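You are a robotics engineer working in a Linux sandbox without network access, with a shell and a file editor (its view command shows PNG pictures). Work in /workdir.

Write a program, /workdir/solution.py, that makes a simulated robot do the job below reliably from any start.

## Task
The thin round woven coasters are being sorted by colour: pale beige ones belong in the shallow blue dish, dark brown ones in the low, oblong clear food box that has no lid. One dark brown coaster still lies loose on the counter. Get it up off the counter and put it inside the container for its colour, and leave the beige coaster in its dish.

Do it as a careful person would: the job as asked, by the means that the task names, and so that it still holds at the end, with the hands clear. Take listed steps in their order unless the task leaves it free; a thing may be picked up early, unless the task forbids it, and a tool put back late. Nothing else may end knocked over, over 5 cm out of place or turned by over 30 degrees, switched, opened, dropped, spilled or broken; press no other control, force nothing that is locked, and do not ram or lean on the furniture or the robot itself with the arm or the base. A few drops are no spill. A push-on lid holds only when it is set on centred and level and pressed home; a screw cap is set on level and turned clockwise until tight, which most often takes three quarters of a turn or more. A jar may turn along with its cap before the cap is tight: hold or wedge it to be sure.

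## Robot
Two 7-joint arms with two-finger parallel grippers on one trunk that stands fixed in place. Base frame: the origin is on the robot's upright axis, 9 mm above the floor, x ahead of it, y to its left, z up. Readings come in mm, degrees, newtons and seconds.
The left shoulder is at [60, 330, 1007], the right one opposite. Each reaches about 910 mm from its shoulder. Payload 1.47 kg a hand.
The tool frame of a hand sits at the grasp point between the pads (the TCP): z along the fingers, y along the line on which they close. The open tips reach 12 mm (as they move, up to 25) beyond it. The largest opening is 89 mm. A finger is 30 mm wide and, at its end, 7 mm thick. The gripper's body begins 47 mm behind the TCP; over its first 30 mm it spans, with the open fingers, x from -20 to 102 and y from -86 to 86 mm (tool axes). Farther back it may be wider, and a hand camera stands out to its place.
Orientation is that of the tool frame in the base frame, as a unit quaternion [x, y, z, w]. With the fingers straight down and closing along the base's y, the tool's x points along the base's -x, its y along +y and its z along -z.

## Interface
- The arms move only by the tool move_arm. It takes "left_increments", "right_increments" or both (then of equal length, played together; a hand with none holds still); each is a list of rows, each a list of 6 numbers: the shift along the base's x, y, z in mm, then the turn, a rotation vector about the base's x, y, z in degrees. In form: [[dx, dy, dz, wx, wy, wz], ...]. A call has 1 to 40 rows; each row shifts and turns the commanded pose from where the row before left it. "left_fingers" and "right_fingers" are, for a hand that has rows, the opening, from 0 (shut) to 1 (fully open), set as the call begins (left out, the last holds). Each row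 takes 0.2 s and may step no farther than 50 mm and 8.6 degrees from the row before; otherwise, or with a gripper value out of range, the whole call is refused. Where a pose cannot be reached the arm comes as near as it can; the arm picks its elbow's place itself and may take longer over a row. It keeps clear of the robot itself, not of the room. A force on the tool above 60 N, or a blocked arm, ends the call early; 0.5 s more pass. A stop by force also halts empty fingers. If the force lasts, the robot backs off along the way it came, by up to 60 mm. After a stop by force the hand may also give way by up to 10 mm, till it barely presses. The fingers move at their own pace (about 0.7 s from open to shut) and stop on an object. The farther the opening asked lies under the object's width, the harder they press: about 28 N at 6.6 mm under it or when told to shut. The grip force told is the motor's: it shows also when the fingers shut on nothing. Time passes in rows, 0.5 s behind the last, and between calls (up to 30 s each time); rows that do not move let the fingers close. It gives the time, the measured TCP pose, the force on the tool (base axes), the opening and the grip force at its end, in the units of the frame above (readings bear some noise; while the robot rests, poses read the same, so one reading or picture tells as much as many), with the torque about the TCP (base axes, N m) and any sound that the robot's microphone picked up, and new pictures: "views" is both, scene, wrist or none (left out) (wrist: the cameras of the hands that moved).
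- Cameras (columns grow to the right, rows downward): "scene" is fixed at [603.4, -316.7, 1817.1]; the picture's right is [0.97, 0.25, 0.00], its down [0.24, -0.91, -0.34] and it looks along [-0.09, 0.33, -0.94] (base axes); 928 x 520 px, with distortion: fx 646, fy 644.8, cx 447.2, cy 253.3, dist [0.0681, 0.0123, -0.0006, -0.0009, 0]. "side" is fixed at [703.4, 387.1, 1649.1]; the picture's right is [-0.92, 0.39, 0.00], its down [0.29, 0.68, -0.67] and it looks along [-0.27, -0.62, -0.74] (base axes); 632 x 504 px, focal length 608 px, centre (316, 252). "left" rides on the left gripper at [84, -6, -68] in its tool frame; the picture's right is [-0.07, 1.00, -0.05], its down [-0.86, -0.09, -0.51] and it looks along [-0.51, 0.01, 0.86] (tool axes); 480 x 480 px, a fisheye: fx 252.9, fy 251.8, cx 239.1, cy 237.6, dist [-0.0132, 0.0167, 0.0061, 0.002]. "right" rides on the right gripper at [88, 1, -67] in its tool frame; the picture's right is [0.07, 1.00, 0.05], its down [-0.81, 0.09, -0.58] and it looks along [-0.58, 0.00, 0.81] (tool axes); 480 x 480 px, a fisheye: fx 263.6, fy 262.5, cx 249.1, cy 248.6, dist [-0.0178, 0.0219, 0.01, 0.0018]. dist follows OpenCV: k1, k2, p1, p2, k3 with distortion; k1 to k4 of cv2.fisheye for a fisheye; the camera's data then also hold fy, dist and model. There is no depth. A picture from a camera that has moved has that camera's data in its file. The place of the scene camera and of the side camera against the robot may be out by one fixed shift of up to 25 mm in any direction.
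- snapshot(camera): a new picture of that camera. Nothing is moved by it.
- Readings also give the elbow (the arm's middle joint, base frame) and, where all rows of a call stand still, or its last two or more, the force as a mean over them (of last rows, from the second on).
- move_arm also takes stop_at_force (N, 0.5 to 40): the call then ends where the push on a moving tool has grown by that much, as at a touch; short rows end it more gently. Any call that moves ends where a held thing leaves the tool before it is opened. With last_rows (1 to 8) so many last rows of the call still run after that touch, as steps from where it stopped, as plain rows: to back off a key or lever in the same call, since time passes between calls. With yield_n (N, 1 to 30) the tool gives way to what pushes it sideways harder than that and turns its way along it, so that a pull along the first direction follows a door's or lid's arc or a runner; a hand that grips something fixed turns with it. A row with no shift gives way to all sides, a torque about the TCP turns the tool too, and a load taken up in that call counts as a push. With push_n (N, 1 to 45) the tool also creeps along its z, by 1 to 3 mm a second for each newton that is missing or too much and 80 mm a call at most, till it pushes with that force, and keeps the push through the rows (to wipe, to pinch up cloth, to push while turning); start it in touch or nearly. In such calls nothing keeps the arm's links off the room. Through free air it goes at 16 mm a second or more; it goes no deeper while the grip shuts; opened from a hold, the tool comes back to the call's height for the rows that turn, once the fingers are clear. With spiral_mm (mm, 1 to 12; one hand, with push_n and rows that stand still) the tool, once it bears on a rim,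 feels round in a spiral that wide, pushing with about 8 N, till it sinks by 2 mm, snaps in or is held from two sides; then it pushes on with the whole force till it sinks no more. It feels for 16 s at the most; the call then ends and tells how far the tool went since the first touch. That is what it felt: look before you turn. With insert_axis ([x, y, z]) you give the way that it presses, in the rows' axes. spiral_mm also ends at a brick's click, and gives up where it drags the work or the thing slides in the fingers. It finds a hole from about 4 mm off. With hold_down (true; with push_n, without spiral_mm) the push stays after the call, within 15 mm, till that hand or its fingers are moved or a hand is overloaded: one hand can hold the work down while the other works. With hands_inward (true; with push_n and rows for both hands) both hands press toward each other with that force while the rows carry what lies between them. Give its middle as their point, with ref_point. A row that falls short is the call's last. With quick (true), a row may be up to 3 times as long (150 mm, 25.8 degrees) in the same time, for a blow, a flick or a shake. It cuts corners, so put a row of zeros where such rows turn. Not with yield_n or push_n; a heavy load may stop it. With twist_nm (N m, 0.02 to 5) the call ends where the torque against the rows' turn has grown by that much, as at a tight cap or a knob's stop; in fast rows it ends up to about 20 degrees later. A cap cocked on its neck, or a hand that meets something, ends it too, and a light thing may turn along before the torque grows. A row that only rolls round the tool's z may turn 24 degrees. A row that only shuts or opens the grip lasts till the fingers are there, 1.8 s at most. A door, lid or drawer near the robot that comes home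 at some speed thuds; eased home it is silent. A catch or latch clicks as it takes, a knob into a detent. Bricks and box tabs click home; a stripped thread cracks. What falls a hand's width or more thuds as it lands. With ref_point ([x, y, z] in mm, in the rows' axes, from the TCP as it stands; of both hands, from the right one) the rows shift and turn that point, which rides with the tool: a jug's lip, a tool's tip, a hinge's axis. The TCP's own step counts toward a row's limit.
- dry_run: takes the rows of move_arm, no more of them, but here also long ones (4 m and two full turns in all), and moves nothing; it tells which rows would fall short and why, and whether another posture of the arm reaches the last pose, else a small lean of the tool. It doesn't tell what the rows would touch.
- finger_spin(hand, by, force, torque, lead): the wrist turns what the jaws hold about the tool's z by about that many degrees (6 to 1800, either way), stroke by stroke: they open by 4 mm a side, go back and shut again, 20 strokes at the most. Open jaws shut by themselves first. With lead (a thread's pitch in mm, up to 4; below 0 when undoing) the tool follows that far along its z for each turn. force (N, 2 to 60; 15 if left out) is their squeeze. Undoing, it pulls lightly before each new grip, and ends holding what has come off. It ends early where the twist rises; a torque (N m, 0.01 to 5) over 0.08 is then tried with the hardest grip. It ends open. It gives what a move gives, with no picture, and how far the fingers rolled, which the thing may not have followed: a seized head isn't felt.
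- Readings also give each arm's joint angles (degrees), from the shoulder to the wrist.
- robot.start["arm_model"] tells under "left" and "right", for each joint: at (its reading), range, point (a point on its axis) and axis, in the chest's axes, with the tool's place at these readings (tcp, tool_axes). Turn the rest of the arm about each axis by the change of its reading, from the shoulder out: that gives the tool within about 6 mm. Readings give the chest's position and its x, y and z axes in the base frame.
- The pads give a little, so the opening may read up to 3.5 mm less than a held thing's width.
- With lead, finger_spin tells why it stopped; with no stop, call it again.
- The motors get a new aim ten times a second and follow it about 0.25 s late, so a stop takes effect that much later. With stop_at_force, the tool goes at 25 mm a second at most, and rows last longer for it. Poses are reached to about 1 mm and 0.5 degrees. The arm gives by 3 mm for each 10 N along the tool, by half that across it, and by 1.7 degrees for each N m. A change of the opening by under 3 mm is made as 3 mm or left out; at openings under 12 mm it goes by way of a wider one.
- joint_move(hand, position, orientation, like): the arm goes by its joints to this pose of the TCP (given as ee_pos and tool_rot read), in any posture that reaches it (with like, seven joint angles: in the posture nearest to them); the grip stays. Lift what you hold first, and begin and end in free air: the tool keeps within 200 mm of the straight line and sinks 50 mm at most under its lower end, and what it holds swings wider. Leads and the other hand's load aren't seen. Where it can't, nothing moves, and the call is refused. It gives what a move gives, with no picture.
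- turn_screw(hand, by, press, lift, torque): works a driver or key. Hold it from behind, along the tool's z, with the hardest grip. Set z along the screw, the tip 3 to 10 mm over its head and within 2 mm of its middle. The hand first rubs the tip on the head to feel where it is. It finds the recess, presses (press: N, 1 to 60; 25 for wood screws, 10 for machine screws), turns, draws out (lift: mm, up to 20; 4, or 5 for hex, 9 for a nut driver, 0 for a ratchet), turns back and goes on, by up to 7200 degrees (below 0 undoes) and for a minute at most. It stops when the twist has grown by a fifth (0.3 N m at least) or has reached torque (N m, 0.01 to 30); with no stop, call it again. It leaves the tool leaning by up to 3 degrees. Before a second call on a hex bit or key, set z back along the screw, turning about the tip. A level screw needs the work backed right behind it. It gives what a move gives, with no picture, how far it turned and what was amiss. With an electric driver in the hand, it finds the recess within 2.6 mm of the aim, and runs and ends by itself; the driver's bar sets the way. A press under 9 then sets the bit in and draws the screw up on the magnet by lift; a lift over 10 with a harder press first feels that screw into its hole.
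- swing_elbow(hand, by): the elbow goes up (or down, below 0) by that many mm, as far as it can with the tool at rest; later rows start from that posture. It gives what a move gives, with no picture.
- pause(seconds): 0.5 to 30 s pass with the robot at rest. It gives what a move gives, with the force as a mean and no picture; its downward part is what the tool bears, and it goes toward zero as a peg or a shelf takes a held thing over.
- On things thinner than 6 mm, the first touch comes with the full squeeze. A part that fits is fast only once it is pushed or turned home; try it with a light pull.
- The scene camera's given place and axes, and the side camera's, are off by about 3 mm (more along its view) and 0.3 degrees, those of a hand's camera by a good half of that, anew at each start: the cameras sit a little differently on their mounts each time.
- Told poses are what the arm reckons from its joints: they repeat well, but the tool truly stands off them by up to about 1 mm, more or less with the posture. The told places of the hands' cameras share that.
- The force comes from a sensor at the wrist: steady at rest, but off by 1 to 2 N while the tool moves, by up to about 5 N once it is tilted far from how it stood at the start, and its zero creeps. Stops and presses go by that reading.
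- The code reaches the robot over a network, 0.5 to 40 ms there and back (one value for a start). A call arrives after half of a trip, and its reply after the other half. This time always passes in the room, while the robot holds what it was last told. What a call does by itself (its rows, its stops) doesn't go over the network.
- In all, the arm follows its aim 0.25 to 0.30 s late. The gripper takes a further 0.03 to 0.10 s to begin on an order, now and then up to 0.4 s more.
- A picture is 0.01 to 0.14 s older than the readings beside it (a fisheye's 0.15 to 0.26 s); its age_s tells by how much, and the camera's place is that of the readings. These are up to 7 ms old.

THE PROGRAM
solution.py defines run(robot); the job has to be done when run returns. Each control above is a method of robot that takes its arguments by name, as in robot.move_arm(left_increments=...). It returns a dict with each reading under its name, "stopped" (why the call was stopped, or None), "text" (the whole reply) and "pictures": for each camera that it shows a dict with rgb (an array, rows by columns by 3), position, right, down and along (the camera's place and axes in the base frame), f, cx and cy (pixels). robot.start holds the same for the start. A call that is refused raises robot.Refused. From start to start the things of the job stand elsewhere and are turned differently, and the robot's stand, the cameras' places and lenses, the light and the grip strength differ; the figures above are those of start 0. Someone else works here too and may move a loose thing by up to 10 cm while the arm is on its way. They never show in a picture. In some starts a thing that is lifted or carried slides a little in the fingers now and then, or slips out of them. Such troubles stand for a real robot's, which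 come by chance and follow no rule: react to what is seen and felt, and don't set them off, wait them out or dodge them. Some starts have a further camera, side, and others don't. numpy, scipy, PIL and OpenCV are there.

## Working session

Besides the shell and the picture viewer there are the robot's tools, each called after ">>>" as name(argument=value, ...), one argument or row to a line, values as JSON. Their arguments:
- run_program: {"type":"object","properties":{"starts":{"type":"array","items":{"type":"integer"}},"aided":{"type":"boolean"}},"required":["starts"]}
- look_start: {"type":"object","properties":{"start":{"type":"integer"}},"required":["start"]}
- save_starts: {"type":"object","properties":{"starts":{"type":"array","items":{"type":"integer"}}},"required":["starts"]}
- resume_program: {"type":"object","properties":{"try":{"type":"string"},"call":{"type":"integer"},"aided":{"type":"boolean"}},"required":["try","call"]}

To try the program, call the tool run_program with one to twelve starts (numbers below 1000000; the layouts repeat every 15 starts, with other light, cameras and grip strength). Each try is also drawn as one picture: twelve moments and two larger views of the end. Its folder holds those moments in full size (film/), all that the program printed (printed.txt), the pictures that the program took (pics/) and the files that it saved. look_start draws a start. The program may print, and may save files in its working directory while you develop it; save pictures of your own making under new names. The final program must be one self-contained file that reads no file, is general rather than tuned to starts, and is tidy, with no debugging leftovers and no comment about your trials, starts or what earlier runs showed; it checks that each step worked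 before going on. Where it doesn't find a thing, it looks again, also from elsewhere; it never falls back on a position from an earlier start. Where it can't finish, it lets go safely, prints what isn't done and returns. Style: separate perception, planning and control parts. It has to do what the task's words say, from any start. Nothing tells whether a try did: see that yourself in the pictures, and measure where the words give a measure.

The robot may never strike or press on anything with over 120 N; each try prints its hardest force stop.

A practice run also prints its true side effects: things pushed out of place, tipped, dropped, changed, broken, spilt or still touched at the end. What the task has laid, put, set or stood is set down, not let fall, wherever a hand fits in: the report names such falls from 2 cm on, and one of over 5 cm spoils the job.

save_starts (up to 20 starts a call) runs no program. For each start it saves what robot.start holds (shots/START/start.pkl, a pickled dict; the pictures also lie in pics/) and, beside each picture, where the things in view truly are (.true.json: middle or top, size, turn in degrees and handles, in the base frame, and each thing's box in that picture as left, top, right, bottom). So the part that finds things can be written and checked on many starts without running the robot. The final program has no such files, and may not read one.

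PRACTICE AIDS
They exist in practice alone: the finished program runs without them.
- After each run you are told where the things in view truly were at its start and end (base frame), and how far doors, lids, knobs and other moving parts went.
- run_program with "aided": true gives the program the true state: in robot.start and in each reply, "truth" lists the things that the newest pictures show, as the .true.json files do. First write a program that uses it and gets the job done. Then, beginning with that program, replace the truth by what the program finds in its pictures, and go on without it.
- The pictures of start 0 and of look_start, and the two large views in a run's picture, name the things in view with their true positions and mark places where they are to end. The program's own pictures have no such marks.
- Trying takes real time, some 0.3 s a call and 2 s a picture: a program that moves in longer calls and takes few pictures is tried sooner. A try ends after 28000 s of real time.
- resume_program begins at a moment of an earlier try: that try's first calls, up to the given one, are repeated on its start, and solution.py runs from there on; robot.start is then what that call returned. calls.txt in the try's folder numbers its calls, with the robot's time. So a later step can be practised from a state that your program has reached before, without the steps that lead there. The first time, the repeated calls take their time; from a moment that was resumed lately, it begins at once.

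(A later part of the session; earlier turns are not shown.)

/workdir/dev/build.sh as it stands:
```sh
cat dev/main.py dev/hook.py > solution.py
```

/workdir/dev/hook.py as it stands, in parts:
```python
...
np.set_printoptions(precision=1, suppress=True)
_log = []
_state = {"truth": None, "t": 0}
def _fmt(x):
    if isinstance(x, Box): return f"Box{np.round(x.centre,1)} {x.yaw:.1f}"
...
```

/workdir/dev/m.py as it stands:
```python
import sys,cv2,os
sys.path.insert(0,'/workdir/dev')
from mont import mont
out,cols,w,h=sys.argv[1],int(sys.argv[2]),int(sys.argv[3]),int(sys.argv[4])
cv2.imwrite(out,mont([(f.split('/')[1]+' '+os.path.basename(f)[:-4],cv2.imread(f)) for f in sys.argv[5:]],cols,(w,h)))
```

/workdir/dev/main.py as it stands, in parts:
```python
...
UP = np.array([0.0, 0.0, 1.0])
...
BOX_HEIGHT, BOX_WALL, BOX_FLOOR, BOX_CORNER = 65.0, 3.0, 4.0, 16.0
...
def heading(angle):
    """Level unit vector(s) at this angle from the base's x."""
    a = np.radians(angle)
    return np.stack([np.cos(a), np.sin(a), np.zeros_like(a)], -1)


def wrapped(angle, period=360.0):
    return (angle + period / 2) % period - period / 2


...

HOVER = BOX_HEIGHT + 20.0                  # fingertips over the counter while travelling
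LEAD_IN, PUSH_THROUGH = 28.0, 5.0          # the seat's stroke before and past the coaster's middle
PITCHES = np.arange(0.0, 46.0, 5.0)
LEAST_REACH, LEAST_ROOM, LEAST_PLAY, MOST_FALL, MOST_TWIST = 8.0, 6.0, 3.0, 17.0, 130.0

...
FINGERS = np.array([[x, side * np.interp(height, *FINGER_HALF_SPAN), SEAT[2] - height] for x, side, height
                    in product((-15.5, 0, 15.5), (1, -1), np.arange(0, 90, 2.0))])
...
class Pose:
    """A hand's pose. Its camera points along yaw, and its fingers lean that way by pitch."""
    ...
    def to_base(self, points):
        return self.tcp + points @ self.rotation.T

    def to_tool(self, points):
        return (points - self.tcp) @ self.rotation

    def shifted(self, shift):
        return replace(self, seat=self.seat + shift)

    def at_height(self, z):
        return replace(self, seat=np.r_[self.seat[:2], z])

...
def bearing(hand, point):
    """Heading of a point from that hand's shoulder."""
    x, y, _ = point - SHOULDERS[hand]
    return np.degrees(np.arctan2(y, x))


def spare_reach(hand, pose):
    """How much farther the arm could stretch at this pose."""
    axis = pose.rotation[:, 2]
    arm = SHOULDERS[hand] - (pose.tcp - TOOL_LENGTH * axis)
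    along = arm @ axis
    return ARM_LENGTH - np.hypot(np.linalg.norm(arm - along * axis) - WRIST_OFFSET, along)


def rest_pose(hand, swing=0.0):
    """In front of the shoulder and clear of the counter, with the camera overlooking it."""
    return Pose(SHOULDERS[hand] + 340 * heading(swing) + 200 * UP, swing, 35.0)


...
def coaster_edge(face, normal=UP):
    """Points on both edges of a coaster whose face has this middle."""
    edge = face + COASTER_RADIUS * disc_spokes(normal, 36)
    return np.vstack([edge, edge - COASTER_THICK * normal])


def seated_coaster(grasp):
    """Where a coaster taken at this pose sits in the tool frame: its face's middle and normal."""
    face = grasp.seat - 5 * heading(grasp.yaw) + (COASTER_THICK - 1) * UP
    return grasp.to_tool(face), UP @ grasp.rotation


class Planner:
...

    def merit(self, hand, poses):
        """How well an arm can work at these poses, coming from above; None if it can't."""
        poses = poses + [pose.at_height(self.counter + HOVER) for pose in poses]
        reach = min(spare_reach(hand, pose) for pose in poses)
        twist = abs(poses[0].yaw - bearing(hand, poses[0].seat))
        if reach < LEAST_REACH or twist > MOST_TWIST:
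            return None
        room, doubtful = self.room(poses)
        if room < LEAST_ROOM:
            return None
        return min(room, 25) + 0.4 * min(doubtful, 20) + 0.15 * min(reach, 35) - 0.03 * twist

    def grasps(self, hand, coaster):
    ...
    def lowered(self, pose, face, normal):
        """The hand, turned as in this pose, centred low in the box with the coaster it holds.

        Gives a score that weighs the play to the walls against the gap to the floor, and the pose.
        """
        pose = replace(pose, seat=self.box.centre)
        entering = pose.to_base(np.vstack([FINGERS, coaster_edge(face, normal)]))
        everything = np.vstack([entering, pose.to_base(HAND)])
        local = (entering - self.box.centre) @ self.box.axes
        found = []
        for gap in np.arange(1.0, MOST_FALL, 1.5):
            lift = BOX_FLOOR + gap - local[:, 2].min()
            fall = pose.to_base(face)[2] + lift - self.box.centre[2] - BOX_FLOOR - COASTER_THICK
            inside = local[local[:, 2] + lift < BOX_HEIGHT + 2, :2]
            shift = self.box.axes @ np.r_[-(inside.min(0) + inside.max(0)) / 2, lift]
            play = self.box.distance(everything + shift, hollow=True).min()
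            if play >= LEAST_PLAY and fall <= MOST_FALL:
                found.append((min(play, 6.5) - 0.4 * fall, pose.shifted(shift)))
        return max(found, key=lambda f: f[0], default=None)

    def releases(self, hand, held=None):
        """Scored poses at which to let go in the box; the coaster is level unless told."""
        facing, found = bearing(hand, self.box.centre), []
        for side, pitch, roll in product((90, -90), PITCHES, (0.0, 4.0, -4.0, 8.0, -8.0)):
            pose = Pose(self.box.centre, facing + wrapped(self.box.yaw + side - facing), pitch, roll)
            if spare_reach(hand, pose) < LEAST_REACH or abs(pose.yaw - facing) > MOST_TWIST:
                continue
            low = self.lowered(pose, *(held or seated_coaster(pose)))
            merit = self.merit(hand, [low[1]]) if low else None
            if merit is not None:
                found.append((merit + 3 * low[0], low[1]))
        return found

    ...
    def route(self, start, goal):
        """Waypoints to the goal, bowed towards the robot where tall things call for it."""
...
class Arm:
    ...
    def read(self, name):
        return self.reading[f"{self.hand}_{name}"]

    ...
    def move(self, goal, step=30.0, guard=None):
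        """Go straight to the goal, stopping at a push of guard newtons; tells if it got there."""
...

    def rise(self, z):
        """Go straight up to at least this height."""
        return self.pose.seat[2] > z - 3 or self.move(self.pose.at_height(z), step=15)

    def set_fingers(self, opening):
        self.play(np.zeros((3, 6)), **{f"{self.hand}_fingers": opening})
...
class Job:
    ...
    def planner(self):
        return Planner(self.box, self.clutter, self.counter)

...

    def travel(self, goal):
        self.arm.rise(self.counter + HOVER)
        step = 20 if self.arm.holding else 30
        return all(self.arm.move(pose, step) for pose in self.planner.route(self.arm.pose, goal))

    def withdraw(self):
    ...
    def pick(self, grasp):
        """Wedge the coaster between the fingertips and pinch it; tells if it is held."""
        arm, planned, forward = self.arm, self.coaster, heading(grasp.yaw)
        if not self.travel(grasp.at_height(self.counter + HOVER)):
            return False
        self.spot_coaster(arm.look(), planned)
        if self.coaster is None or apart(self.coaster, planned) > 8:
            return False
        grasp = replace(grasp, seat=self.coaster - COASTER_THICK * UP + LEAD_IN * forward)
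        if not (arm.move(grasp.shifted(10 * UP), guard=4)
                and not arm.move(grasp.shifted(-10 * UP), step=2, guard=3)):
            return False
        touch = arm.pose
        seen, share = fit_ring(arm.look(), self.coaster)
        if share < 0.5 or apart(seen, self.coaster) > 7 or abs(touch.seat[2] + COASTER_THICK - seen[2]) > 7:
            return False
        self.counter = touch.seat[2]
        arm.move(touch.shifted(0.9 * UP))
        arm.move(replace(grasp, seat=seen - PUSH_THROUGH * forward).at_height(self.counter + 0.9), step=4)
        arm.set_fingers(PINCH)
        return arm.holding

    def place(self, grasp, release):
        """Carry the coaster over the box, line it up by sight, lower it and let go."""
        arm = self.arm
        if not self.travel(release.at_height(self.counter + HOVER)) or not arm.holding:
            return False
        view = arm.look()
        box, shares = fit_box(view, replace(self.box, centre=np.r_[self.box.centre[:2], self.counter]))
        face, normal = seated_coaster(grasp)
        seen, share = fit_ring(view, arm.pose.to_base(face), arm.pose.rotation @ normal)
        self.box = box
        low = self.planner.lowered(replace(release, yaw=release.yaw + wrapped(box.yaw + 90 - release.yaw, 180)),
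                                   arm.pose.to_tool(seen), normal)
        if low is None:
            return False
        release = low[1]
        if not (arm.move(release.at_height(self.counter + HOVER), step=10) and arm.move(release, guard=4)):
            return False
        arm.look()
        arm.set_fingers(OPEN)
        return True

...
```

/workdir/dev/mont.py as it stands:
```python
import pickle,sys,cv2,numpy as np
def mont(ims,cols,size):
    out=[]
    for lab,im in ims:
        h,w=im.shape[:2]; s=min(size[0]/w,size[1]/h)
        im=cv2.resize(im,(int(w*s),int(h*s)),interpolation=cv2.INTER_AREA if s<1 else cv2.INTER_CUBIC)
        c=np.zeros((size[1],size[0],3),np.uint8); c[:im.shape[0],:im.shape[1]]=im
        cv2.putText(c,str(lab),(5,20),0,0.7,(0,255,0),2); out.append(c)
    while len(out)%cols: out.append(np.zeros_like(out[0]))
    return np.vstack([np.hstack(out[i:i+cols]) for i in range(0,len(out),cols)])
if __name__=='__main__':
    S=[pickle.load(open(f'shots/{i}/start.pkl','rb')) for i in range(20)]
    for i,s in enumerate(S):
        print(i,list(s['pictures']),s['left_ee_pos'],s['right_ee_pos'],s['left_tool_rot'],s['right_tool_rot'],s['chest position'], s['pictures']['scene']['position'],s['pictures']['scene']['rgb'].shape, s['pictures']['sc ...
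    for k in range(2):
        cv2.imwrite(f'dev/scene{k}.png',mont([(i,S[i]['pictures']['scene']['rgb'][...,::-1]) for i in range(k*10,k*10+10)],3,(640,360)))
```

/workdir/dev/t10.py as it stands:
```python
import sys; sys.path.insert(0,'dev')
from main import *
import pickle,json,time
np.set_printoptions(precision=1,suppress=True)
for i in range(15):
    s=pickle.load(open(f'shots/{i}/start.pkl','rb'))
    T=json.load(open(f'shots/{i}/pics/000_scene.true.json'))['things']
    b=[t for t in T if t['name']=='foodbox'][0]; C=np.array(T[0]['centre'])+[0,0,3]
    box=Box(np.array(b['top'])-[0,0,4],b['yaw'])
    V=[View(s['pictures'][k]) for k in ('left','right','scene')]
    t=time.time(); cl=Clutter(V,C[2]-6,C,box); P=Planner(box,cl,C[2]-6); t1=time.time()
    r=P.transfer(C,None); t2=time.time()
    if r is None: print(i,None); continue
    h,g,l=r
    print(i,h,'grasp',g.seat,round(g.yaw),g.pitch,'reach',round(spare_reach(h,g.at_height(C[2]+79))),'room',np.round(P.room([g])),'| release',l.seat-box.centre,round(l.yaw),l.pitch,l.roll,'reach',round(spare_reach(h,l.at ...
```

```bash
cd /workdir; python3 - <<'E'
s=open('dev/main.py').read()
s=s.replace('''HOVER = BOX_HEIGHT + 20.0                  # fingertips over the counter while travelling''','''HOVER = BOX_HEIGHT + 18.0                  # the lowest point over the counter while travelling''')
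s=s.replace("8.0, 6.0, 3.0, 17.0, 130.0","10.0, 6.0, 3.0, 30.0, 130.0")
s=s.replace('''    def merit(self, hand, poses):
        """How well an arm can work at these poses, coming from above; None if it can't."""
        poses = poses + [pose.at_height(self.counter + HOVER) for pose in poses]
        reach = min(spare_reach(hand, pose) for pose in poses)
        twist = abs(poses[0].yaw - bearing(hand, poses[0].seat))
        if reach < LEAST_REACH or twist > MOST_TWIST:
            return None
        room, doubtful = self.room(poses)
        if room < LEAST_ROOM:
            return None
        return min(room, 25) + 0.4 * min(doubtful, 20) + 0.15 * min(reach, 35) - 0.03 * twist
''','''    def above(self, hand, pose, load=FINGERS):
        """The pose at travelling height over a low one, leaning outward if the arm needs that."""
        outward = heading(bearing(hand, pose.seat) - pose.yaw)
        for lean in (0, 3, 6, 9, 12):
            high = replace(pose, pitch=pose.pitch + lean * outward[0], roll=pose.roll + lean * outward[1])
            lowest = high.to_base(np.vstack([FINGERS, load]))[:, 2].min()
            high = high.shifted((self.counter + HOVER - lowest) * UP)
            if spare_reach(hand, high) > LEAST_REACH + 5:
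                break
        return high

    def merit(self, hand, poses):
        """How well an arm can work at these poses, coming from above; None if it can't."""
        reach = min(spare_reach(hand, pose) for pose in poses)
        twist = abs(poses[0].yaw - bearing(hand, poses[0].seat))
        if reach < LEAST_REACH or twist > MOST_TWIST:
            return None
        room, doubtful = self.room(poses + [self.above(hand, poses[0])])
        if room < LEAST_ROOM:
            return None
        return min(room, 25) + 0.4 * min(doubtful, 20) + 0.1 * min(reach, 45) - 0.03 * twist
''')
s=s.replace('''        for side, pitch, roll in product((90, -90), PITCHES, (0.0, 4.0, -4.0, 8.0, -8.0)):
            pose = Pose(self.box.centre, facing + wrapped(self.box.yaw + side - facing), pitch, roll)
            if spare_reach(hand, pose) < LEAST_REACH or abs(pose.yaw - facing) > MOST_TWIST:
                continue
''','''        for side, pitch, roll in product((90, -90), PITCHES, (0.0, 4.0, 8.0, 14.0, 20.0, 26.0)):
            twist = wrapped(self.box.yaw + side - facing)
            pose = Pose(self.box.centre, facing + twist, pitch, -np.sign(twist) * roll)
            if spare_reach(hand, pose) < LEAST_REACH or abs(twist) > MOST_TWIST:
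                continue
''')
s=s.replace("np.arange(1.0, MOST_FALL, 1.5)","np.arange(1.0, 20.0, 1.5)")
s=s.replace('''        if not self.travel(grasp.at_height(self.counter + HOVER)):''','''        if not self.travel(self.planner.above(arm.hand, grasp)):''')
s=s.replace('''        if not self.travel(release.at_height(self.counter + HOVER)) or not arm.holding:
            return False
''','''        face, normal = seated_coaster(grasp)
        if not self.travel(self.planner.above(arm.hand, release, coaster_edge(face, normal)),
                           coaster_edge(face, normal)) or not arm.holding:
            return False
''')
s=s.replace('''        face, normal = seated_coaster(grasp)
        seen, share''','''        seen, share''')
s=s.replace('''        self.box = box
        low = self.planner.lowered(replace(release, yaw=release.yaw + wrapped(box.yaw + 90 - release.yaw, 180)),
                                   arm.pose.to_tool(seen), normal)''','''        self.box, face = box, arm.pose.to_tool(seen)
        low = self.planner.lowered(replace(release, yaw=release.yaw + wrapped(box.yaw + 90 - release.yaw, 180)),
                                   face, normal)''')
s=s.replace('''        if not (arm.move(release.at_height(self.counter + HOVER), step=10) and arm.move(release, guard=4)):''','''        if not (arm.move(self.planner.above(arm.hand, release, coaster_edge(face, normal)), step=10)
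                and arm.move(release, guard=4)):''')
s=s.replace('''    def travel(self, goal):
        self.arm.rise(self.counter + HOVER)
        step = 20 if self.arm.holding else 30
        return all(self.arm.move(pose, step) for pose in self.planner.route(self.arm.pose, goal))
''','''    def travel(self, goal, load=FINGERS):
        """Rise to travelling height and go to the goal; tells if the hand got there."""
        arm = self.arm
        high = self.planner.above(arm.hand, arm.pose, load)
        if arm.pose.seat[2] < high.seat[2] - 8 and not arm.move(high, step=12):
            return False
        step = 20 if arm.holding else 30
        return all(arm.move(pose, step) for pose in self.planner.route(arm.pose, goal))
''')
s=s.replace('''    def rise(self, z):
        """Go straight up to at least this height."""
        return self.pose.seat[2] > z - 3 or self.move(self.pose.at_height(z), step=15)

''','')
open('dev/main.py','w').write(s)
t=open('dev/t10.py').read().replace("g.at_height(C[2]+79)","P.above(h,g)").replace("l.at_height(C[2]+79)","P.above(h,l)")
open('dev/t10.py','w').write(t)
E
sh dev/build.sh; python3 dev/t10.py
```

```text
0 right grasp [776.3  -2.9 911. ] 59 40.0 reach 28 room [32. 32.] | release [ 4.   2.9 18. ] 36 20.0 -0.0 reach 199 play 6.6 [218. 191.] 0.07 0.47
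1 left grasp [627.9 251.7 929. ] 4 15.0 reach 140 room [115. 138.] | release [ 0.6 -5.  15. ] -83 10.0 0.0 reach 29 play 6.4 [121. 121.] 0.06 0.89
2 right grasp [704.2 164.  925. ] 37 40.0 reach 29 room [152. 151.] | release [ 4.5 -2.2 19.5] -26 25.0 0.0 reach 26 play 6.4 [121.  87.] 0.13 0.84
3 left grasp [612.8 234.9 915. ] -56 10.0 reach 126 room [ 51. 133.] | release [ 4.8 -1.4 15. ] -16 10.0 -0.0 reach 19 play 6.4 [149. 132.] 0.12 0.63
4 right grasp [708.  100.4 929. ] -1 40.0 reach 33 room [132. 132.] | release [ 3.   4.  19.5] 53 25.0 -0.0 reach 19 play 6.4 [105. 105.] 0.06 0.24
5 right grasp [628.2 162.3 922. ] 41 25.0 reach 26 room [117. 168.] | release [ 0.3  5.  15. ] 86 10.0 -0.0 reach 99 play 6.4 [202. 189.] 0.07 0.93
6 left grasp [678.8 203.  921. ] -23 15.0 reach 92 room [111. 111.] | release [ 3.9  3.1 16.5] 38 15.0 -0.0 reach 27 play 6.6 [108. 104.] 0.07 0.62
7 left grasp [644.2 153.3 918. ] 41 10.0 reach 75 room [106. 143.] | release [ 4.3 -2.6 15. ] -31 10.0 -0.0 reach 40 play 6.4 [145. 145.] 0.06 0.7
8 right grasp [663.6 169.9 916. ] 40 30.0 reach 20 room [167. 181.] | release [ 4.3  2.6 15. ] 31 10.0 -0.0 reach 37 play 6.4 [99. 97.] 0.06 0.29
9 left grasp [805.6 104.6 929. ] 18 45.0 reach 47 room [35. 32.] | release [ 2.5 -4.3 19.5] -60 25.0 0.0 reach 16 play 6.4 [155. 155.] 0.06 0.53
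10 left grasp [838.1 131.1 919. ] -14 35.0 reach 20 room [41. 41.] | release [ 4.9 -1.2 19.5] -14 25.0 -0.0 reach 21 play 6.4 [233. 195.] 0.11 0.43
11 left grasp [683.8  76.4 928. ] -80 30.0 reach 61 room [154. 120.] | release [ 7.6 -5.  22.4] -90 30.0 4.0 reach 17 play 6.1 [144.  36.] 0.11 1.32
12 left grasp [652.4 206.3 929. ] -12 10.0 reach 90 room [81. 82.] | release [ 2.5 -4.3 15. ] -60 10.0 0.0 reach 33 play 6.4 [177. 174.] 0.12 1.82
13 left grasp [624.8 133.2 923. ] -42 20.0 reach 139 room [211. 211.] | release [ 0.4 -5.  15. ] -85 10.0 0.0 reach 32 play 6.4 [226. 226.] 0.07 2.69
14 right grasp [663.6 110.5 928. ] 36 25.0 reach 29 room [117. 214.] | release [ 2.5 -4.3 15. ] -60 10.0 0.0 reach 19 play 6.4 [170.  38.] 0.08 0.93
```

>>> run_program(
  starts=[1,3,11,10],
  aided=true,
)

```text
start 1: the program ran to its end; ended at 58 s after 28 calls; force stops 0; side effects: none; picture: runs/010_start1/film.png
truly, at the start (base frame, mm): woven coaster middle [600.0, 250.0, 932.0], turned 128.0 degrees; foodbox top [668.0, 96.0, 933.0], turned -173.0 degrees; food box middle [668.0, 96.0, 961.0], turned -173.0 degrees
truly, at the end (base frame, mm): woven coaster middle [666.0, 98.0, 936.0], turned 41.0 degrees; foodbox top [668.0, 96.0, 933.0], turned -173.0 degrees; back left burner knob middle [544.0, -475.0, 837.0], turned to 0.0 degrees (shut 0.0, open 180.0); woven coaster middle [699.0, 495.0, 942.0], turned -85.0 degrees; shallow dish middle [699.0, 495.0, 944.0], turned -85.0 degrees; food box middle [668.0, 96.0, 961.0], turned -173.0 degrees
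truly, parts that move: back left burner knob turns from 0 (shut) to 180 (open) degrees: 0 at the start, 0 to 0 on the way, 0 at the end
 117.9 1035.8] y-21 p20 r0, 30) -> True [0.01s]
       true coaster [600.0, 250.0, 932.0] tilt 0
       true box [668.0, 96.0, 933.0] -173.0
  22.6 find_box  -> (Box[667.8  94.9 927.8] 7.5, 0.77) [0.21s]
  22.6 transfer  -> (left, Pose[629.9 251.9 927.8] y4 p10 r0, Pose[668.5  90.  942.8] y-82 p10 r0) [0.68s]
  25.1 move (Pose[ 629.9  251.9 1010.9] y4 p10 r0, 30) -> True [0.00s]
       true coaster [600.0, 250.0, 932.0] tilt 0
       true box [668.0, 96.0, 933.0] -173.0
  25.8 find_coaster  -> [600.74, 249.35, 934.56] [0.04s]
  29.3 move (Pose[628.7 251.1 938.6] y4 p10 r0){'guard': 4} -> True [0.01s]
       STOP stopped in row 8 (left hand): the force on the tool changed by as much as was asked; the commanded pose now lies on the row's line, as far a
  31.5 move (Pose[628.7 251.1 918.6] y4 p10 r0){'step': 2, 'guard': 3} -> False [0.00s]
       true coaster [600.0, 250.0, 932.0] tilt 0
       true box [668.0, 96.0, 933.0] -173.0
  32.2 fit_ring  -> ([600.76, 249.31, 934.51], 1.00) [0.01s]
  33.0 move (Pose[628.9 251.1 930.4] y4 p10 r0) -> True [0.00s]
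  35.3 move (Pose[595.8 249.  930.4] y4 p10 r0){'step': 4} -> True [0.01s]
       fingers 0.88 88.5 26.2
  36.6 pick  -> True [0.12s]
  38.6 move (Pose[ 595.6  248.2 1013.8] y4 p10 r-0){'step': 12} -> True [0.01s]
  41.5 move (Pose[ 668.5   90.  1013.5] y-82 p10 r0, 20) -> True [0.01s]
       true coaster [670.0, 87.0, 1015.0] tilt 0
       true box [668.0, 96.0, 933.0] -173.0
  42.2 fit_box  -> (Box[665.6  96.3 929.5] 7.6, [0.38, 0.46, 0.04, 1.0]) [0.02s]
  42.2 fit_ring  -> ([668.85, 85.39, 1018.28], 1.00) [0.01s]
  42.2 lowered  -> (2.45, Pose[665.1 100.7 944.6] y-82 p10 r0) [0.00s]
  43.2 move (Pose[ 665.1  100.7 1013.6] y-82 p10 r0){'step': 10} -> True [0.00s]
  46.5 move (Pose[665.1 100.7 944.6] y-82 p10 r0){'guard': 4} -> True [0.01s]
       true coaster [666.0, 97.0, 946.0] tilt 1
       true box [668.0, 96.0, 933.0] -173.0
       fingers 1.0 88.8 0.0
  48.4 place  -> True [0.11s]
       fingers 1.0 88.8 0.1
  49.5 let_go  -> None [0.00s]
  51.2 move (Pose[ 664.6  100.6 1012.8] y-83 p10 r0){'step': 12} -> True [0.01s]
  53.6 move (Pose[ 609.7  117.9 1037.5] y-21 p20 r0, 30) -> True [0.01s]
       true coaster [666.0, 98.0, 936.0] tilt 0
       true box [668.0, 96.0, 933.0] -173.0
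  54.3 find_box  -> (Box[667.2  94.8 929.5] 7.5, 0.75) [0.25s]
  54.3 find_coaster  -> [666.36, 96.74, 938.81] [0.03s]
  58.4 move (Pose[ 400.  330. 1207.] y0 p35 r0, 30) -> True [0.01s]
The dark coaster lies in the food box.

start 3: the program ran to its end; ended at 74 s after 38 calls; force stops 0; side effects: none; picture: runs/010_start3/film.png
truly, at the start (base frame, mm): woven coaster middle [597.0, 258.0, 918.0], turned -171.0 degrees; foodbox top [648.0, -18.0, 919.0], turned -106.0 degrees
truly, at the end (base frame, mm): woven coaster middle [646.0, -18.0, 922.0], turned -172.0 degrees; foodbox top [648.0, -18.0, 919.0], turned -106.0 degrees; woven coaster middle [627.0, 397.0, 928.0], turned -88.0 degrees; shallow dish middle [627.0, 397.0, 930.0], turned -88.0 degrees; back left burner knob middle [471.0, -502.0, 823.0], turned to 0.0 degrees (shut 0.0, open 180.0)
truly, parts that move: back left burner knob turns from 0 (shut) to 180 (open) degrees: 0 at the start, 0 to 0 on the way, 0 at the end
ue box [648.0, -18.0, 919.0] -106.0
  38.2 find_coaster  -> [590.15, 173.24, 921.47] [0.04s]
  38.2 pick  -> False [0.08s]
       fingers 1.0 88.8 0.1
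  39.4 let_go  -> None [0.00s]
  39.4 transfer  -> (left, Pose[617.  165.3 917.1] y-16 p15 r0, Pose[654.4 -19.4 932.1] y-16 p10 r-0) [0.62s]
  41.8 move (Pose[ 617.   165.3 1000.2] y-16 p15 r0, 30) -> True [0.01s]
       true coaster [588.0, 175.0, 918.0] tilt 0
       true box [648.0, -18.0, 919.0] -106.0
  42.6 find_coaster  -> [590.4, 174.89, 921.53] [0.04s]
  46.2 move (Pose[617.2 166.9 925.5] y-16 p15 r0){'guard': 4} -> True [0.01s]
       STOP stopped in row 7 (left hand): the force on the tool changed by as much as was asked; the commanded pose now lies on the row's line, as far a
  48.2 move (Pose[617.2 166.9 905.5] y-16 p15 r0){'step': 2, 'guard': 3} -> False [0.00s]
       true coaster [588.0, 175.0, 918.0] tilt 0
       true box [648.0, -18.0, 919.0] -106.0
  49.0 fit_ring  -> ([589.84, 174.71, 921.6], 1.00) [0.01s]
  49.8 move (Pose[617.8 166.7 916.6] y-17 p15 r0) -> True [0.00s]
  52.1 move (Pose[585.  176.1 916.6] y-16 p15 r0){'step': 4} -> True [0.00s]
       fingers 0.88 88.8 24.4
  53.7 pick  -> True [0.13s]
  55.6 move (Pose[ 584.4  176.4 1000.1] y-16 p15 r0){'step': 12} -> True [0.00s]
  58.6 move (Pose[ 654.4  -19.4 1003.2] y-16 p10 r-0, 20) -> True [0.01s]
       true coaster [651.0, -18.0, 1004.0] tilt 5
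       true box [648.0, -18.0, 919.0] -106.0
  59.4 fit_box  -> (Box[649.1 -18.5 915.7] 74.3, [0.42, 0.42, 0.0, 1.0]) [0.03s]
  59.4 fit_ring  -> ([653.31, -17.92, 1007.4], 1.00) [0.01s]
  59.4 lowered  -> (2.17, Pose[650.2 -18.8 930. ] y-16 p10 r-0) [0.00s]
  60.2 move (Pose[ 650.2  -18.8 1003.5] y-16 p10 r-0){'step': 10} -> True [0.00s]
  63.7 move (Pose[650.2 -18.8 930. ] y-16 p10 r-0){'guard': 4} -> True [0.01s]
       true coaster [646.0, -18.0, 931.0] tilt 5
       true box [648.0, -18.0, 919.0] -106.0
       fingers 1.0 88.8 0.1
  65.7 place  -> True [0.12s]
       fingers 1.0 88.8 0.0
  66.8 let_go  -> None [0.00s]
  68.6 move (Pose[650.  -19.3 998.9] y-16 p10 r0){'step': 12} -> True [0.00s]
  70.0 move (Pose[ 597.5   12.1 1023.7] y-31 p20 r0, 30) -> True [0.01s]
       true coaster [646.0, -18.0, 922.0] tilt 0
       true box [648.0, -18.0, 919.0] -106.0
  70.7 find_box  -> (Box[649.3 -18.8 915.7] 74.3, 0.80) [0.25s]
  70.7 find_coaster  -> [648.14, -18.71, 926.1] [0.04s]
  74.4 move (Pose[ 400.  330. 1207.] y0 p35 r0, 30) -> True [0.01s]
The dark coaster lies in the food box.

start 11: the program ran to its end; ended at 61 s after 28 calls; force stops 0; side effects: none; picture: runs/010_start11/film.png
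truly, at the start (base frame, mm): woven coaster middle [679.0, 104.0, 931.0], turned -176.0 degrees; foodbox top [711.0, -35.0, 932.0], turned -180.0 degrees; food box middle [711.0, -35.0, 960.0], turned -180.0 degrees
truly, at the end (base frame, mm): woven coaster middle [718.0, -35.0, 935.0], turned 172.0 degrees; foodbox top [711.0, -35.0, 932.0], turned -180.0 degrees
 30) -> True [0.01s]
       true coaster [679.0, 104.0, 931.0] tilt 0
       true box [711.0, -35.0, 932.0] -180.0
  24.9 find_box  -> (Box[710.7 -35.4 926.5] 0.3, 0.79) [0.21s]
  24.9 transfer  -> (left, Pose[686.1  75.6 926.5] y-80 p30 r0, Pose[718.3 -40.3 948.9] y-90 p30 r4) [0.59s]
  28.0 move (Pose[ 686.1   75.6 1009.8] y-80 p30 r0, 30) -> True [0.01s]
       true coaster [679.0, 104.0, 931.0] tilt 0
       true box [711.0, -35.0, 932.0] -180.0
  28.7 find_coaster  -> [679.31, 102.67, 932.16] [0.04s]
  32.2 move (Pose[684.2  75.1 936.2] y-80 p30 r0){'guard': 4} -> True [0.01s]
       STOP stopped in row 7 (left hand): the force on the tool changed by as much as was asked; the commanded pose now lies on the row's line, as far a
  34.1 move (Pose[684.2  75.1 916.2] y-80 p30 r0){'step': 2, 'guard': 3} -> False [0.01s]
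       true coaster [679.0, 104.0, 931.0] tilt 0
       true box [711.0, -35.0, 932.0] -180.0
  34.8 fit_ring  -> ([679.15, 103.06, 932.41], 0.74) [0.02s]
  35.6 move (Pose[684.   74.7 929.5] y-80 p30 r0) -> True [0.00s]
  38.0 move (Pose[678.3 108.  929.5] y-80 p30 r0){'step': 4} -> True [0.01s]
       fingers 0.88 88.9 27.5
  39.3 pick  -> True [0.14s]
  41.2 move (Pose[ 679.1  108.  1012.8] y-80 p30 r-0){'step': 12} -> True [0.01s]
  43.5 move (Pose[ 718.3  -40.3 1020.4] y-90 p33 r9, 20) -> True [0.01s]
       true coaster [718.0, -38.0, 1020.0] tilt 10
       true box [711.0, -35.0, 932.0] -180.0
  44.3 fit_box  -> (Box[709.9 -36.2 928.6] 0.5, [0.25, 0.25, 0.33, 1.0]) [0.02s]
  44.3 fit_ring  -> ([717.51, -39.28, 1021.92], 1.00) [0.01s]
  44.3 lowered  -> (0.23, Pose[718.3 -36.4 950.7] y-90 p30 r4) [0.00s]
  45.1 move (Pose[ 718.3  -36.4 1022.7] y-90 p33 r9){'step': 10} -> True [0.00s]
  48.5 move (Pose[718.3 -36.4 950.7] y-90 p30 r4){'guard': 4} -> True [0.01s]
       true coaster [718.0, -35.0, 952.0] tilt 4
       true box [711.0, -35.0, 932.0] -180.0
       fingers 1.0 88.9 0.1
  50.4 place  -> True [0.11s]
       fingers 1.0 88.9 0.1
  51.5 let_go  -> None [0.00s]
  53.3 move (Pose[ 718.3  -36.1 1020.2] y-89 p33 r9){'step': 12} -> True [0.00s]
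  56.0 move (Pose[ 657.6   -6.8 1036.6] y-29 p20 r0, 30) -> True [0.01s]
       true coaster [718.0, -35.0, 935.0] tilt 0
       true box [711.0, -35.0, 932.0] -180.0
  56.8 find_box  -> (Box[709.3 -35.  928.6] 180.3, 0.81) [0.24s]
  56.8 find_coaster  -> [719.1, -35.67, 936.06] [0.03s]
  60.8 move (Pose[ 400.  330. 1207.] y0 p35 r0, 30) -> True [0.01s]
The dark coaster lies in the food box.

start 10: the program ran to its end; ended at 79 s after 38 calls; force stops 0; side effects: none; picture: runs/010_start10/film.png
truly, at the start (base frame, mm): woven coaster middle [811.0, 138.0, 922.0], turned -75.0 degrees; foodbox top [692.0, -116.0, 923.0], turned 76.0 degrees; food box middle [692.0, -116.0, 951.0], turned 76.0 degrees
truly, at the end (base frame, mm): woven coaster middle [690.0, -118.0, 926.0], turned -71.0 degrees; foodbox top [692.0, -117.0, 923.0], turned 76.0 degrees
0, 923.0] 76.0
  40.7 find_coaster  -> [852.57, 74.91, 926.86] [0.04s]
  40.7 pick  -> False [0.09s]
       fingers 1.0 88.8 0.0
  42.0 let_go  -> None [0.00s]
  42.0 transfer  -> (left, Pose[879.2  66.3 921. ] y-18 p45 r0, Pose[ 696.8 -119.   940.5] y-15 p25 r-0) [0.37s]
  44.3 move (Pose[ 879.2   66.3 1004.4] y-18 p51 r0, 30) -> True [0.01s]
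       true coaster [852.0, 76.0, 922.0] tilt 0
       true box [692.0, -116.0, 923.0] 76.0
  45.9 find_coaster  -> [852.19, 74.96, 927.36] [0.04s]
  49.4 move (Pose[878.8  66.4 931.4] y-18 p45 r0){'guard': 4} -> True [0.01s]
       STOP stopped in row 10 (left hand): the force on the tool changed by as much as was asked; the commanded pose now lies on the row's line, as far 
  51.9 move (Pose[878.8  66.4 911.4] y-18 p45 r0){'step': 2, 'guard': 3} -> False [0.01s]
       true coaster [852.0, 76.0, 922.0] tilt 0
       true box [692.0, -116.0, 923.0] 76.0
  52.6 fit_ring  -> ([852.09, 75.34, 927.1], 0.69) [0.01s]
  53.4 move (Pose[878.9  66.8 920. ] y-18 p45 r0) -> True [0.01s]
  55.8 move (Pose[847.3  76.9 920. ] y-18 p45 r0){'step': 4} -> True [0.01s]
       fingers 0.88 88.4 26.4
  57.1 pick  -> True [0.14s]
  59.1 move (Pose[ 847.4   77.3 1003.4] y-18 p45 r-0){'step': 12} -> True [0.01s]
  62.3 move (Pose[ 696.8 -119.  1013.1] y-15 p31 r-2, 20) -> True [0.01s]
       true coaster [701.0, -120.0, 1013.0] tilt 15
       true box [692.0, -116.0, 923.0] 76.0
  63.1 fit_box  -> (Box[ 692.6 -117.4  919.1] 75.6, [0.29, 0.25, 0.04, 0.71]) [0.01s]
  63.1 fit_ring  -> ([702.76, -120.51, 1018.5], 1.00) [0.01s]
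  63.1 lowered  -> (0.09, Pose[ 687.4 -116.   940.2] y-14 p25 r-0) [0.00s]
  64.1 move (Pose[ 687.4 -116.  1013.7] y-14 p31 r-2){'step': 10} -> True [0.00s]
  67.6 move (Pose[ 687.4 -116.   940.2] y-14 p25 r-0){'guard': 4} -> True [0.01s]
       true coaster [691.0, -117.0, 940.0] tilt 19
       true box [692.0, -117.0, 923.0] 76.0
       fingers 1.0 88.8 0.1
  69.5 place  -> True [0.10s]
       fingers 1.0 88.8 0.0
  70.7 let_go  -> None [0.00s]
  72.5 move (Pose[ 687.  -116.3 1003.5] y-14 p28 r-1){'step': 12} -> True [0.00s]
  73.9 move (Pose[ 643.7  -82.7 1027.1] y-35 p20 r0, 30) -> True [0.00s]
       true coaster [690.0, -118.0, 926.0] tilt 0
       true box [692.0, -117.0, 923.0] 76.0
  74.7 find_box  -> (Box[ 692.2 -118.3  919.1] 75.4, 0.86) [0.25s]
  74.7 find_coaster  -> [690.42, -119.54, 930.84] [0.04s]
  79.2 move (Pose[ 400.  330. 1207.] y0 p35 r0, 30) -> True [0.01s]
The dark coaster lies in the food box.
```

View /workdir/runs/010_start10/film.png

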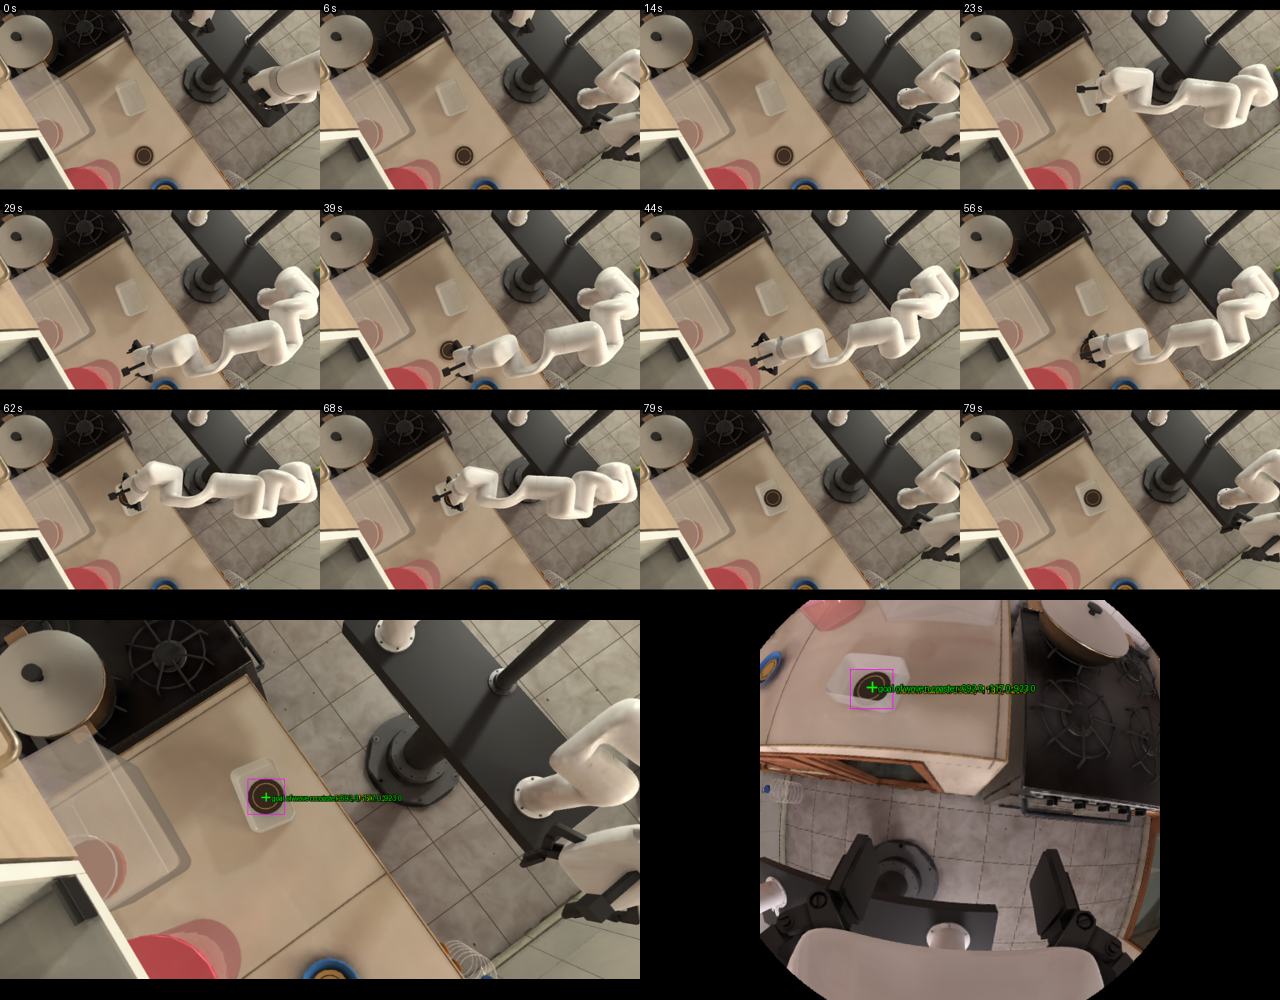

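```bash
cd /workdir; ls runs/010_start10 runs/010_start10/pics | tr '\n' ' '; python3 dev/m.py dev/v.png 5 384 384 $(ls runs/010_start10/pics/*_left.png | tail -n +2) $(ls runs/010_start11/pics/*_left.png | tail -n +2) runs/010_start11/pics/*right.png; head -30 runs/010_start10/printed.txt
```

```text
runs/010_start10: calls.txt film film.png log.pkl pics printed.txt solution.py  runs/010_start10/pics: 000_left.json 000_left.png 000_right.json 000_right.png 000_scene.json 000_scene.png 000_side.json 000_side.png 005_left.json 005_left.png 006_right.json 006_right.png 007_scene.json 007_scene.png 008_side.json 008_side.png 011_left.json 011_left.png 013_left.json 013_left.png 018_left.json 018_left.png 023_left.json 023_left.png 027_left.json 027_left.png 031_left.json 031_left.png 039_left.json 039_left.png 043_left.json 043_left.png 049_left.json 049_left.png    6.0 move (Pose[ 400.  330. 1207.] y0 p35 r0) -> True [0.01s]
  12.0 move (Pose[ 400. -330. 1207.] y0 p35 r0) -> True [0.01s]
       true coaster [811.0, 138.0, 922.0] tilt 0
       true box [692.0, -116.0, 923.0] 76.0
       true coaster [811.0, 138.0, 922.0] tilt 0
       true box [692.0, -116.0, 923.0] 76.0
       true coaster [811.0, 138.0, 922.0] tilt 0
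       true box [692.0, -116.0, 923.0] 76.0
       true coaster [811.0, 138.0, 922.0] tilt 0
       true box [692.0, -116.0, 923.0] 76.0
  13.5 find_coaster  -> [812.36, 136.41, 927.0] [0.28s]
  13.5 find_box  -> (Box[ 694.2 -122.   921. ] 76.9, 1.00) [1.14s]
  13.5 find_box  -> (None, 0.00) [1.05s]
  13.5 find_box  -> (Box[ 697.6 -122.1  921. ] 75.8, 1.00) [1.04s]
  13.5 find_box  -> (Box[ 694.3 -108.4  921. ] 75.6, 0.75) [1.03s]
  13.5 survey  -> True [4.80s]
  13.5 transfer  -> (left, Pose[839.5 129.4 921. ] y-14 p40 r0, Pose[ 699.  -123.1  943.5] y-13 p30 r-0) [0.39s]
  23.0 move (Pose[ 645.3  -87.2 1029. ] y-35 p20 r0, 30) -> True [0.01s]
       true coaster [811.0, 138.0, 922.0] tilt 0
       true box [692.0, -116.0, 923.0] 76.0
  23.7 find_box  -> (Box[ 692.  -117.7  921. ] 75.5, 0.76) [0.26s]
  23.7 transfer  -> (left, Pose[839.5 129.4 921. ] y-14 p40 r0, Pose[ 696.8 -119.   940.5] y-15 p25 r-0) [0.37s]
  27.8 move (Pose[ 839.5  129.4 1004.3] y-14 p40 r0, 30) -> True [0.01s]
       true coaster [811.0, 138.0, 922.0] tilt 0
       true box [692.0, -116.0, 923.0] 76.0
  28.7 find_coaster  -> [811.32, 137.64, 926.83] [0.04s]
  32.2 move (Pose[838.4 130.7 930.8] y-14 p40 r0){'guard': 4} -> True [0.01s]
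       STOP stopped in row 7 (left hand): the force on the tool changed by as much as was asked; the commanded pose now lies on the row's line, as far a
  34.1 move (Pose[838.4 130.7 910.8] y-14 p40 r0){'step': 2, 'guard': 3} -> False [0.00s]
       true coaster [853.0, 75.0, 922.0] tilt 0
```

View /workdir/dev/v.png

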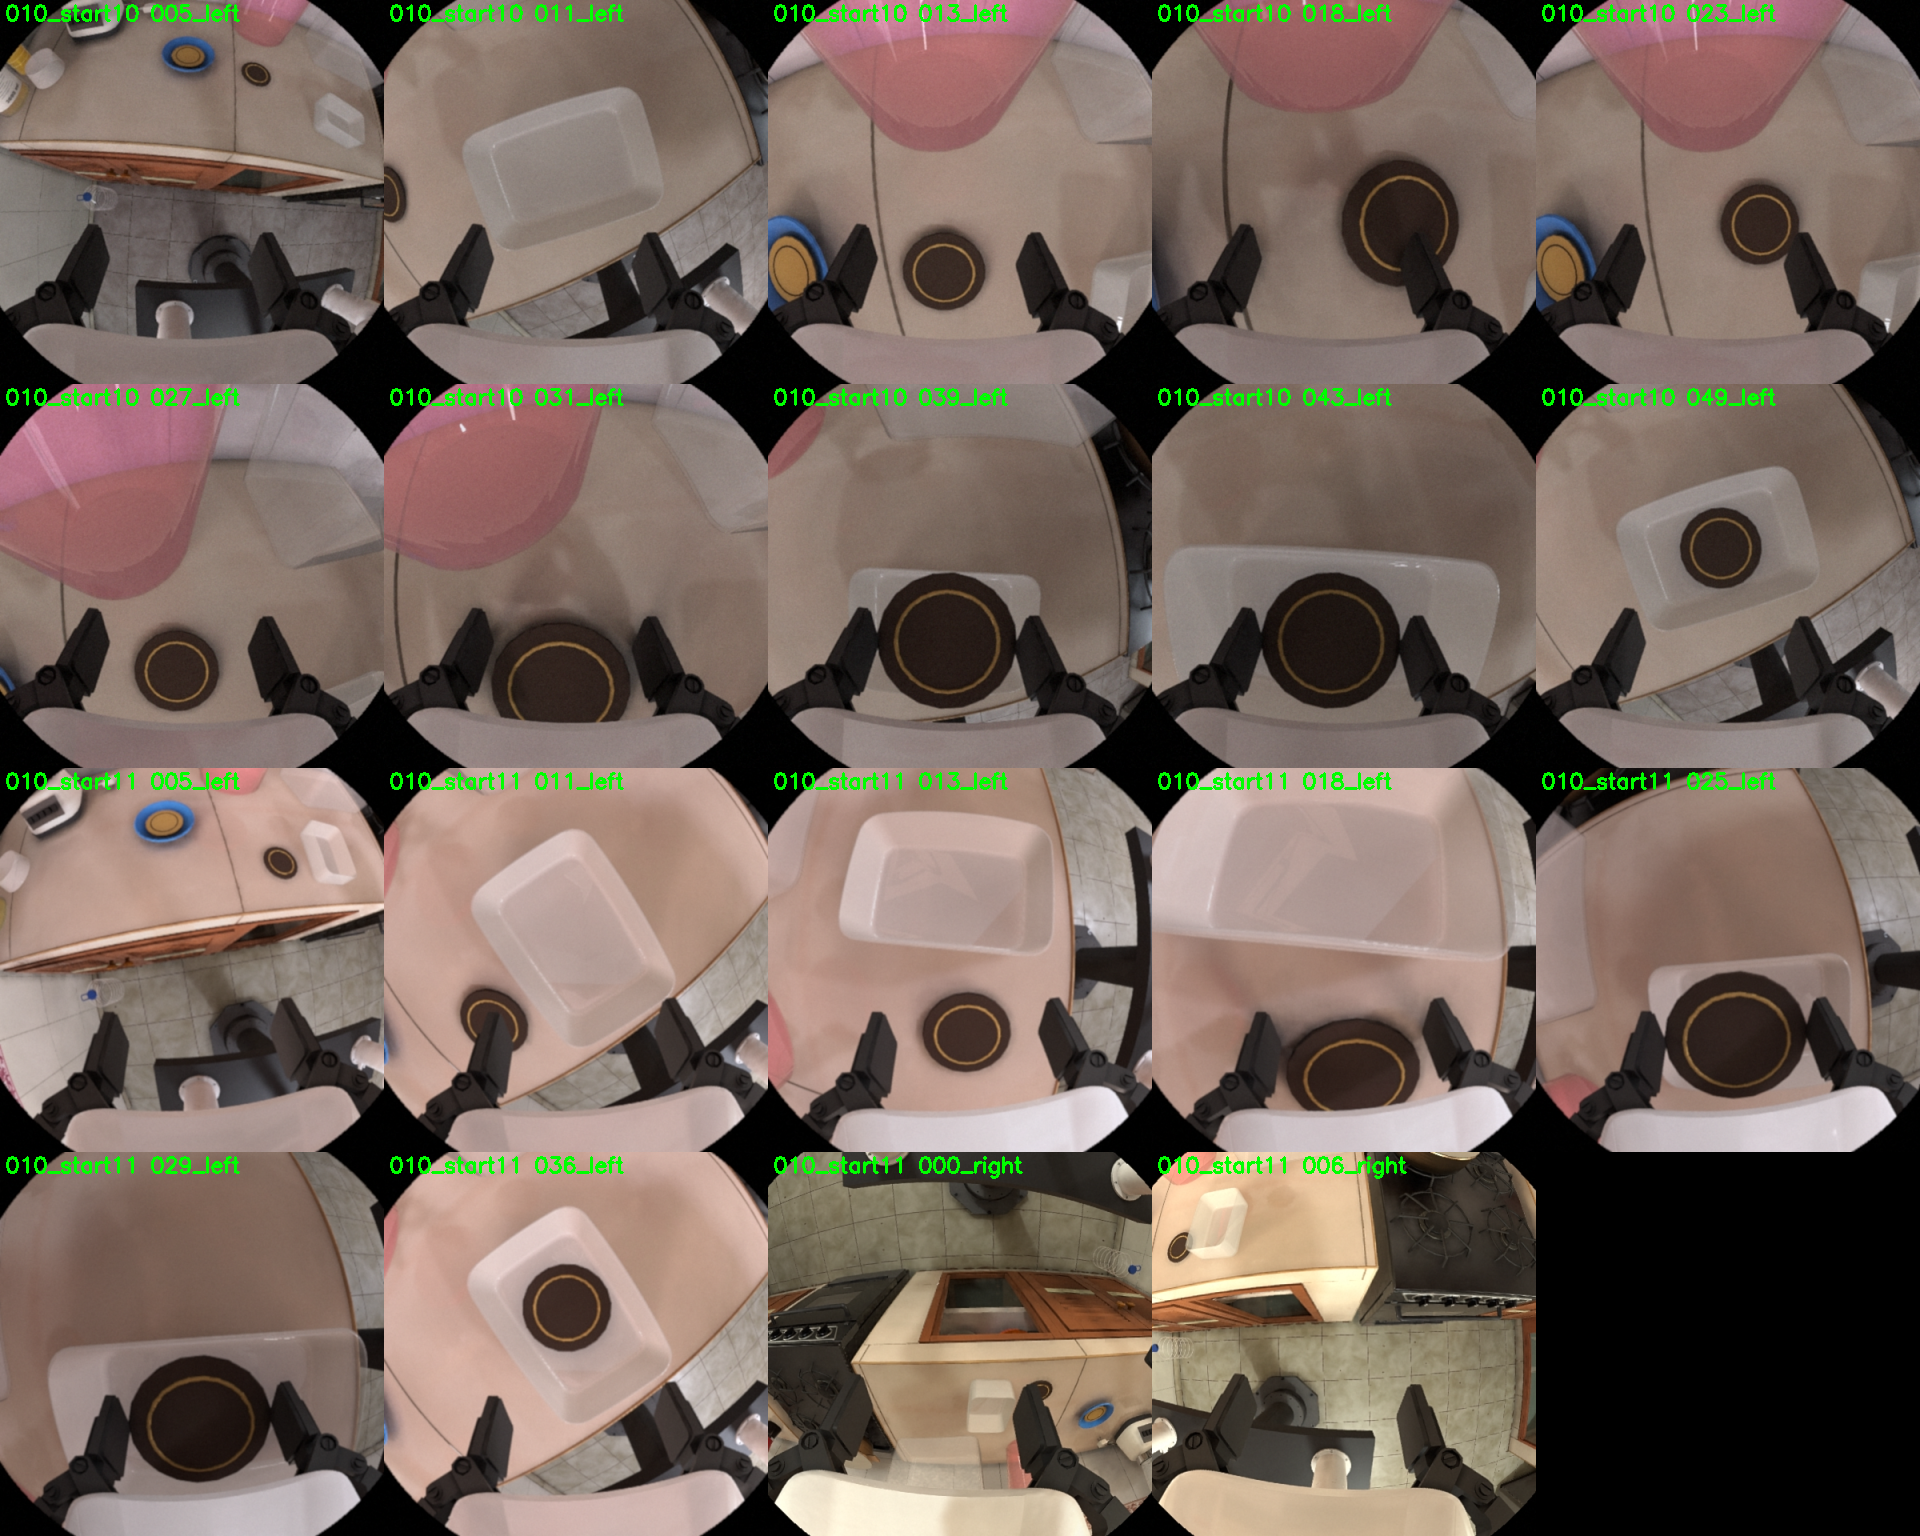

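```bash
cd /workdir; python3 - <<'E'
s=open('dev/hook.py').read()
s=s.replace("print(","_out(")
s=s.replace("_log = []","_log = []\n_file = open('trace.txt', 'w')\ndef _out(*a): print(*a, file=_file, flush=True)")
open('dev/hook.py','w').write(s)
s=open('dev/main.py').read()
s=s.replace("340 * heading(swing) + 200 * UP, swing, 35.0)","370 * heading(swing) + 200 * UP, swing, 55.0)")
open('dev/main.py','w').write(s)
E
sh dev/build.sh
cat > dev/sum.py <<'E'
import sys,glob,re,ast,numpy as np
for d in sorted((x for a in sys.argv[1:] for x in glob.glob(f'runs/{a}_start*')),key=lambda x:(x[:8],int(x.split('start')[1]))):
    L=open(d+'/trace.txt').read().split('\n'); n=int(d.split('start')[1].split('_')[0])
    C=[];B=[];ev=[]
    for l in L:
        if 'true coaster' in l: C.append(ast.literal_eval(l[l.index('['):l.index(']')+1]))
        if 'true box' in l: B.append(ast.literal_eval(l[l.index('['):l.index(']')+1]))
        if re.search(r' (pick|place|survey|drag) ',l): w=l.split(); ev.append(w[1]+('' if 'True' in l else '!'))
        if 'STOP' in l and 'as much as was asked' not in l: ev.append('STOP:'+l.split(':',1)[-1][:40])
        if 'REACH' in l: ev.append('REACH')
    mv=''
    if C:
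        low=[c for c in C if abs(c[2]-C[0][2])<2]; p=low[0]
        for c in low:
            if np.hypot(c[0]-p[0],c[1]-p[1])>12: mv+=f' coaster{p[:2]}->{c[:2]}'; p=c
        db=np.subtract(B[-1],B[0])[:2]
        if np.hypot(*db)>0.5: mv+=f' BOX{db}'
        mv+=f' end{np.subtract(C[-1],B[-1])}'
    hands=[l.split('(')[1].split(',')[0] for l in L if ' transfer ' in l and '(' in l]
    print(d[5:],f'L{n%15}',hands[-1] if hands else '',' '.join(ev),mv,'|',open(d+'/printed.txt').read().strip()[-45:] if 'lies in' not in open(d+'/printed.txt').read() else '')
E
```

```text
(no output)
```

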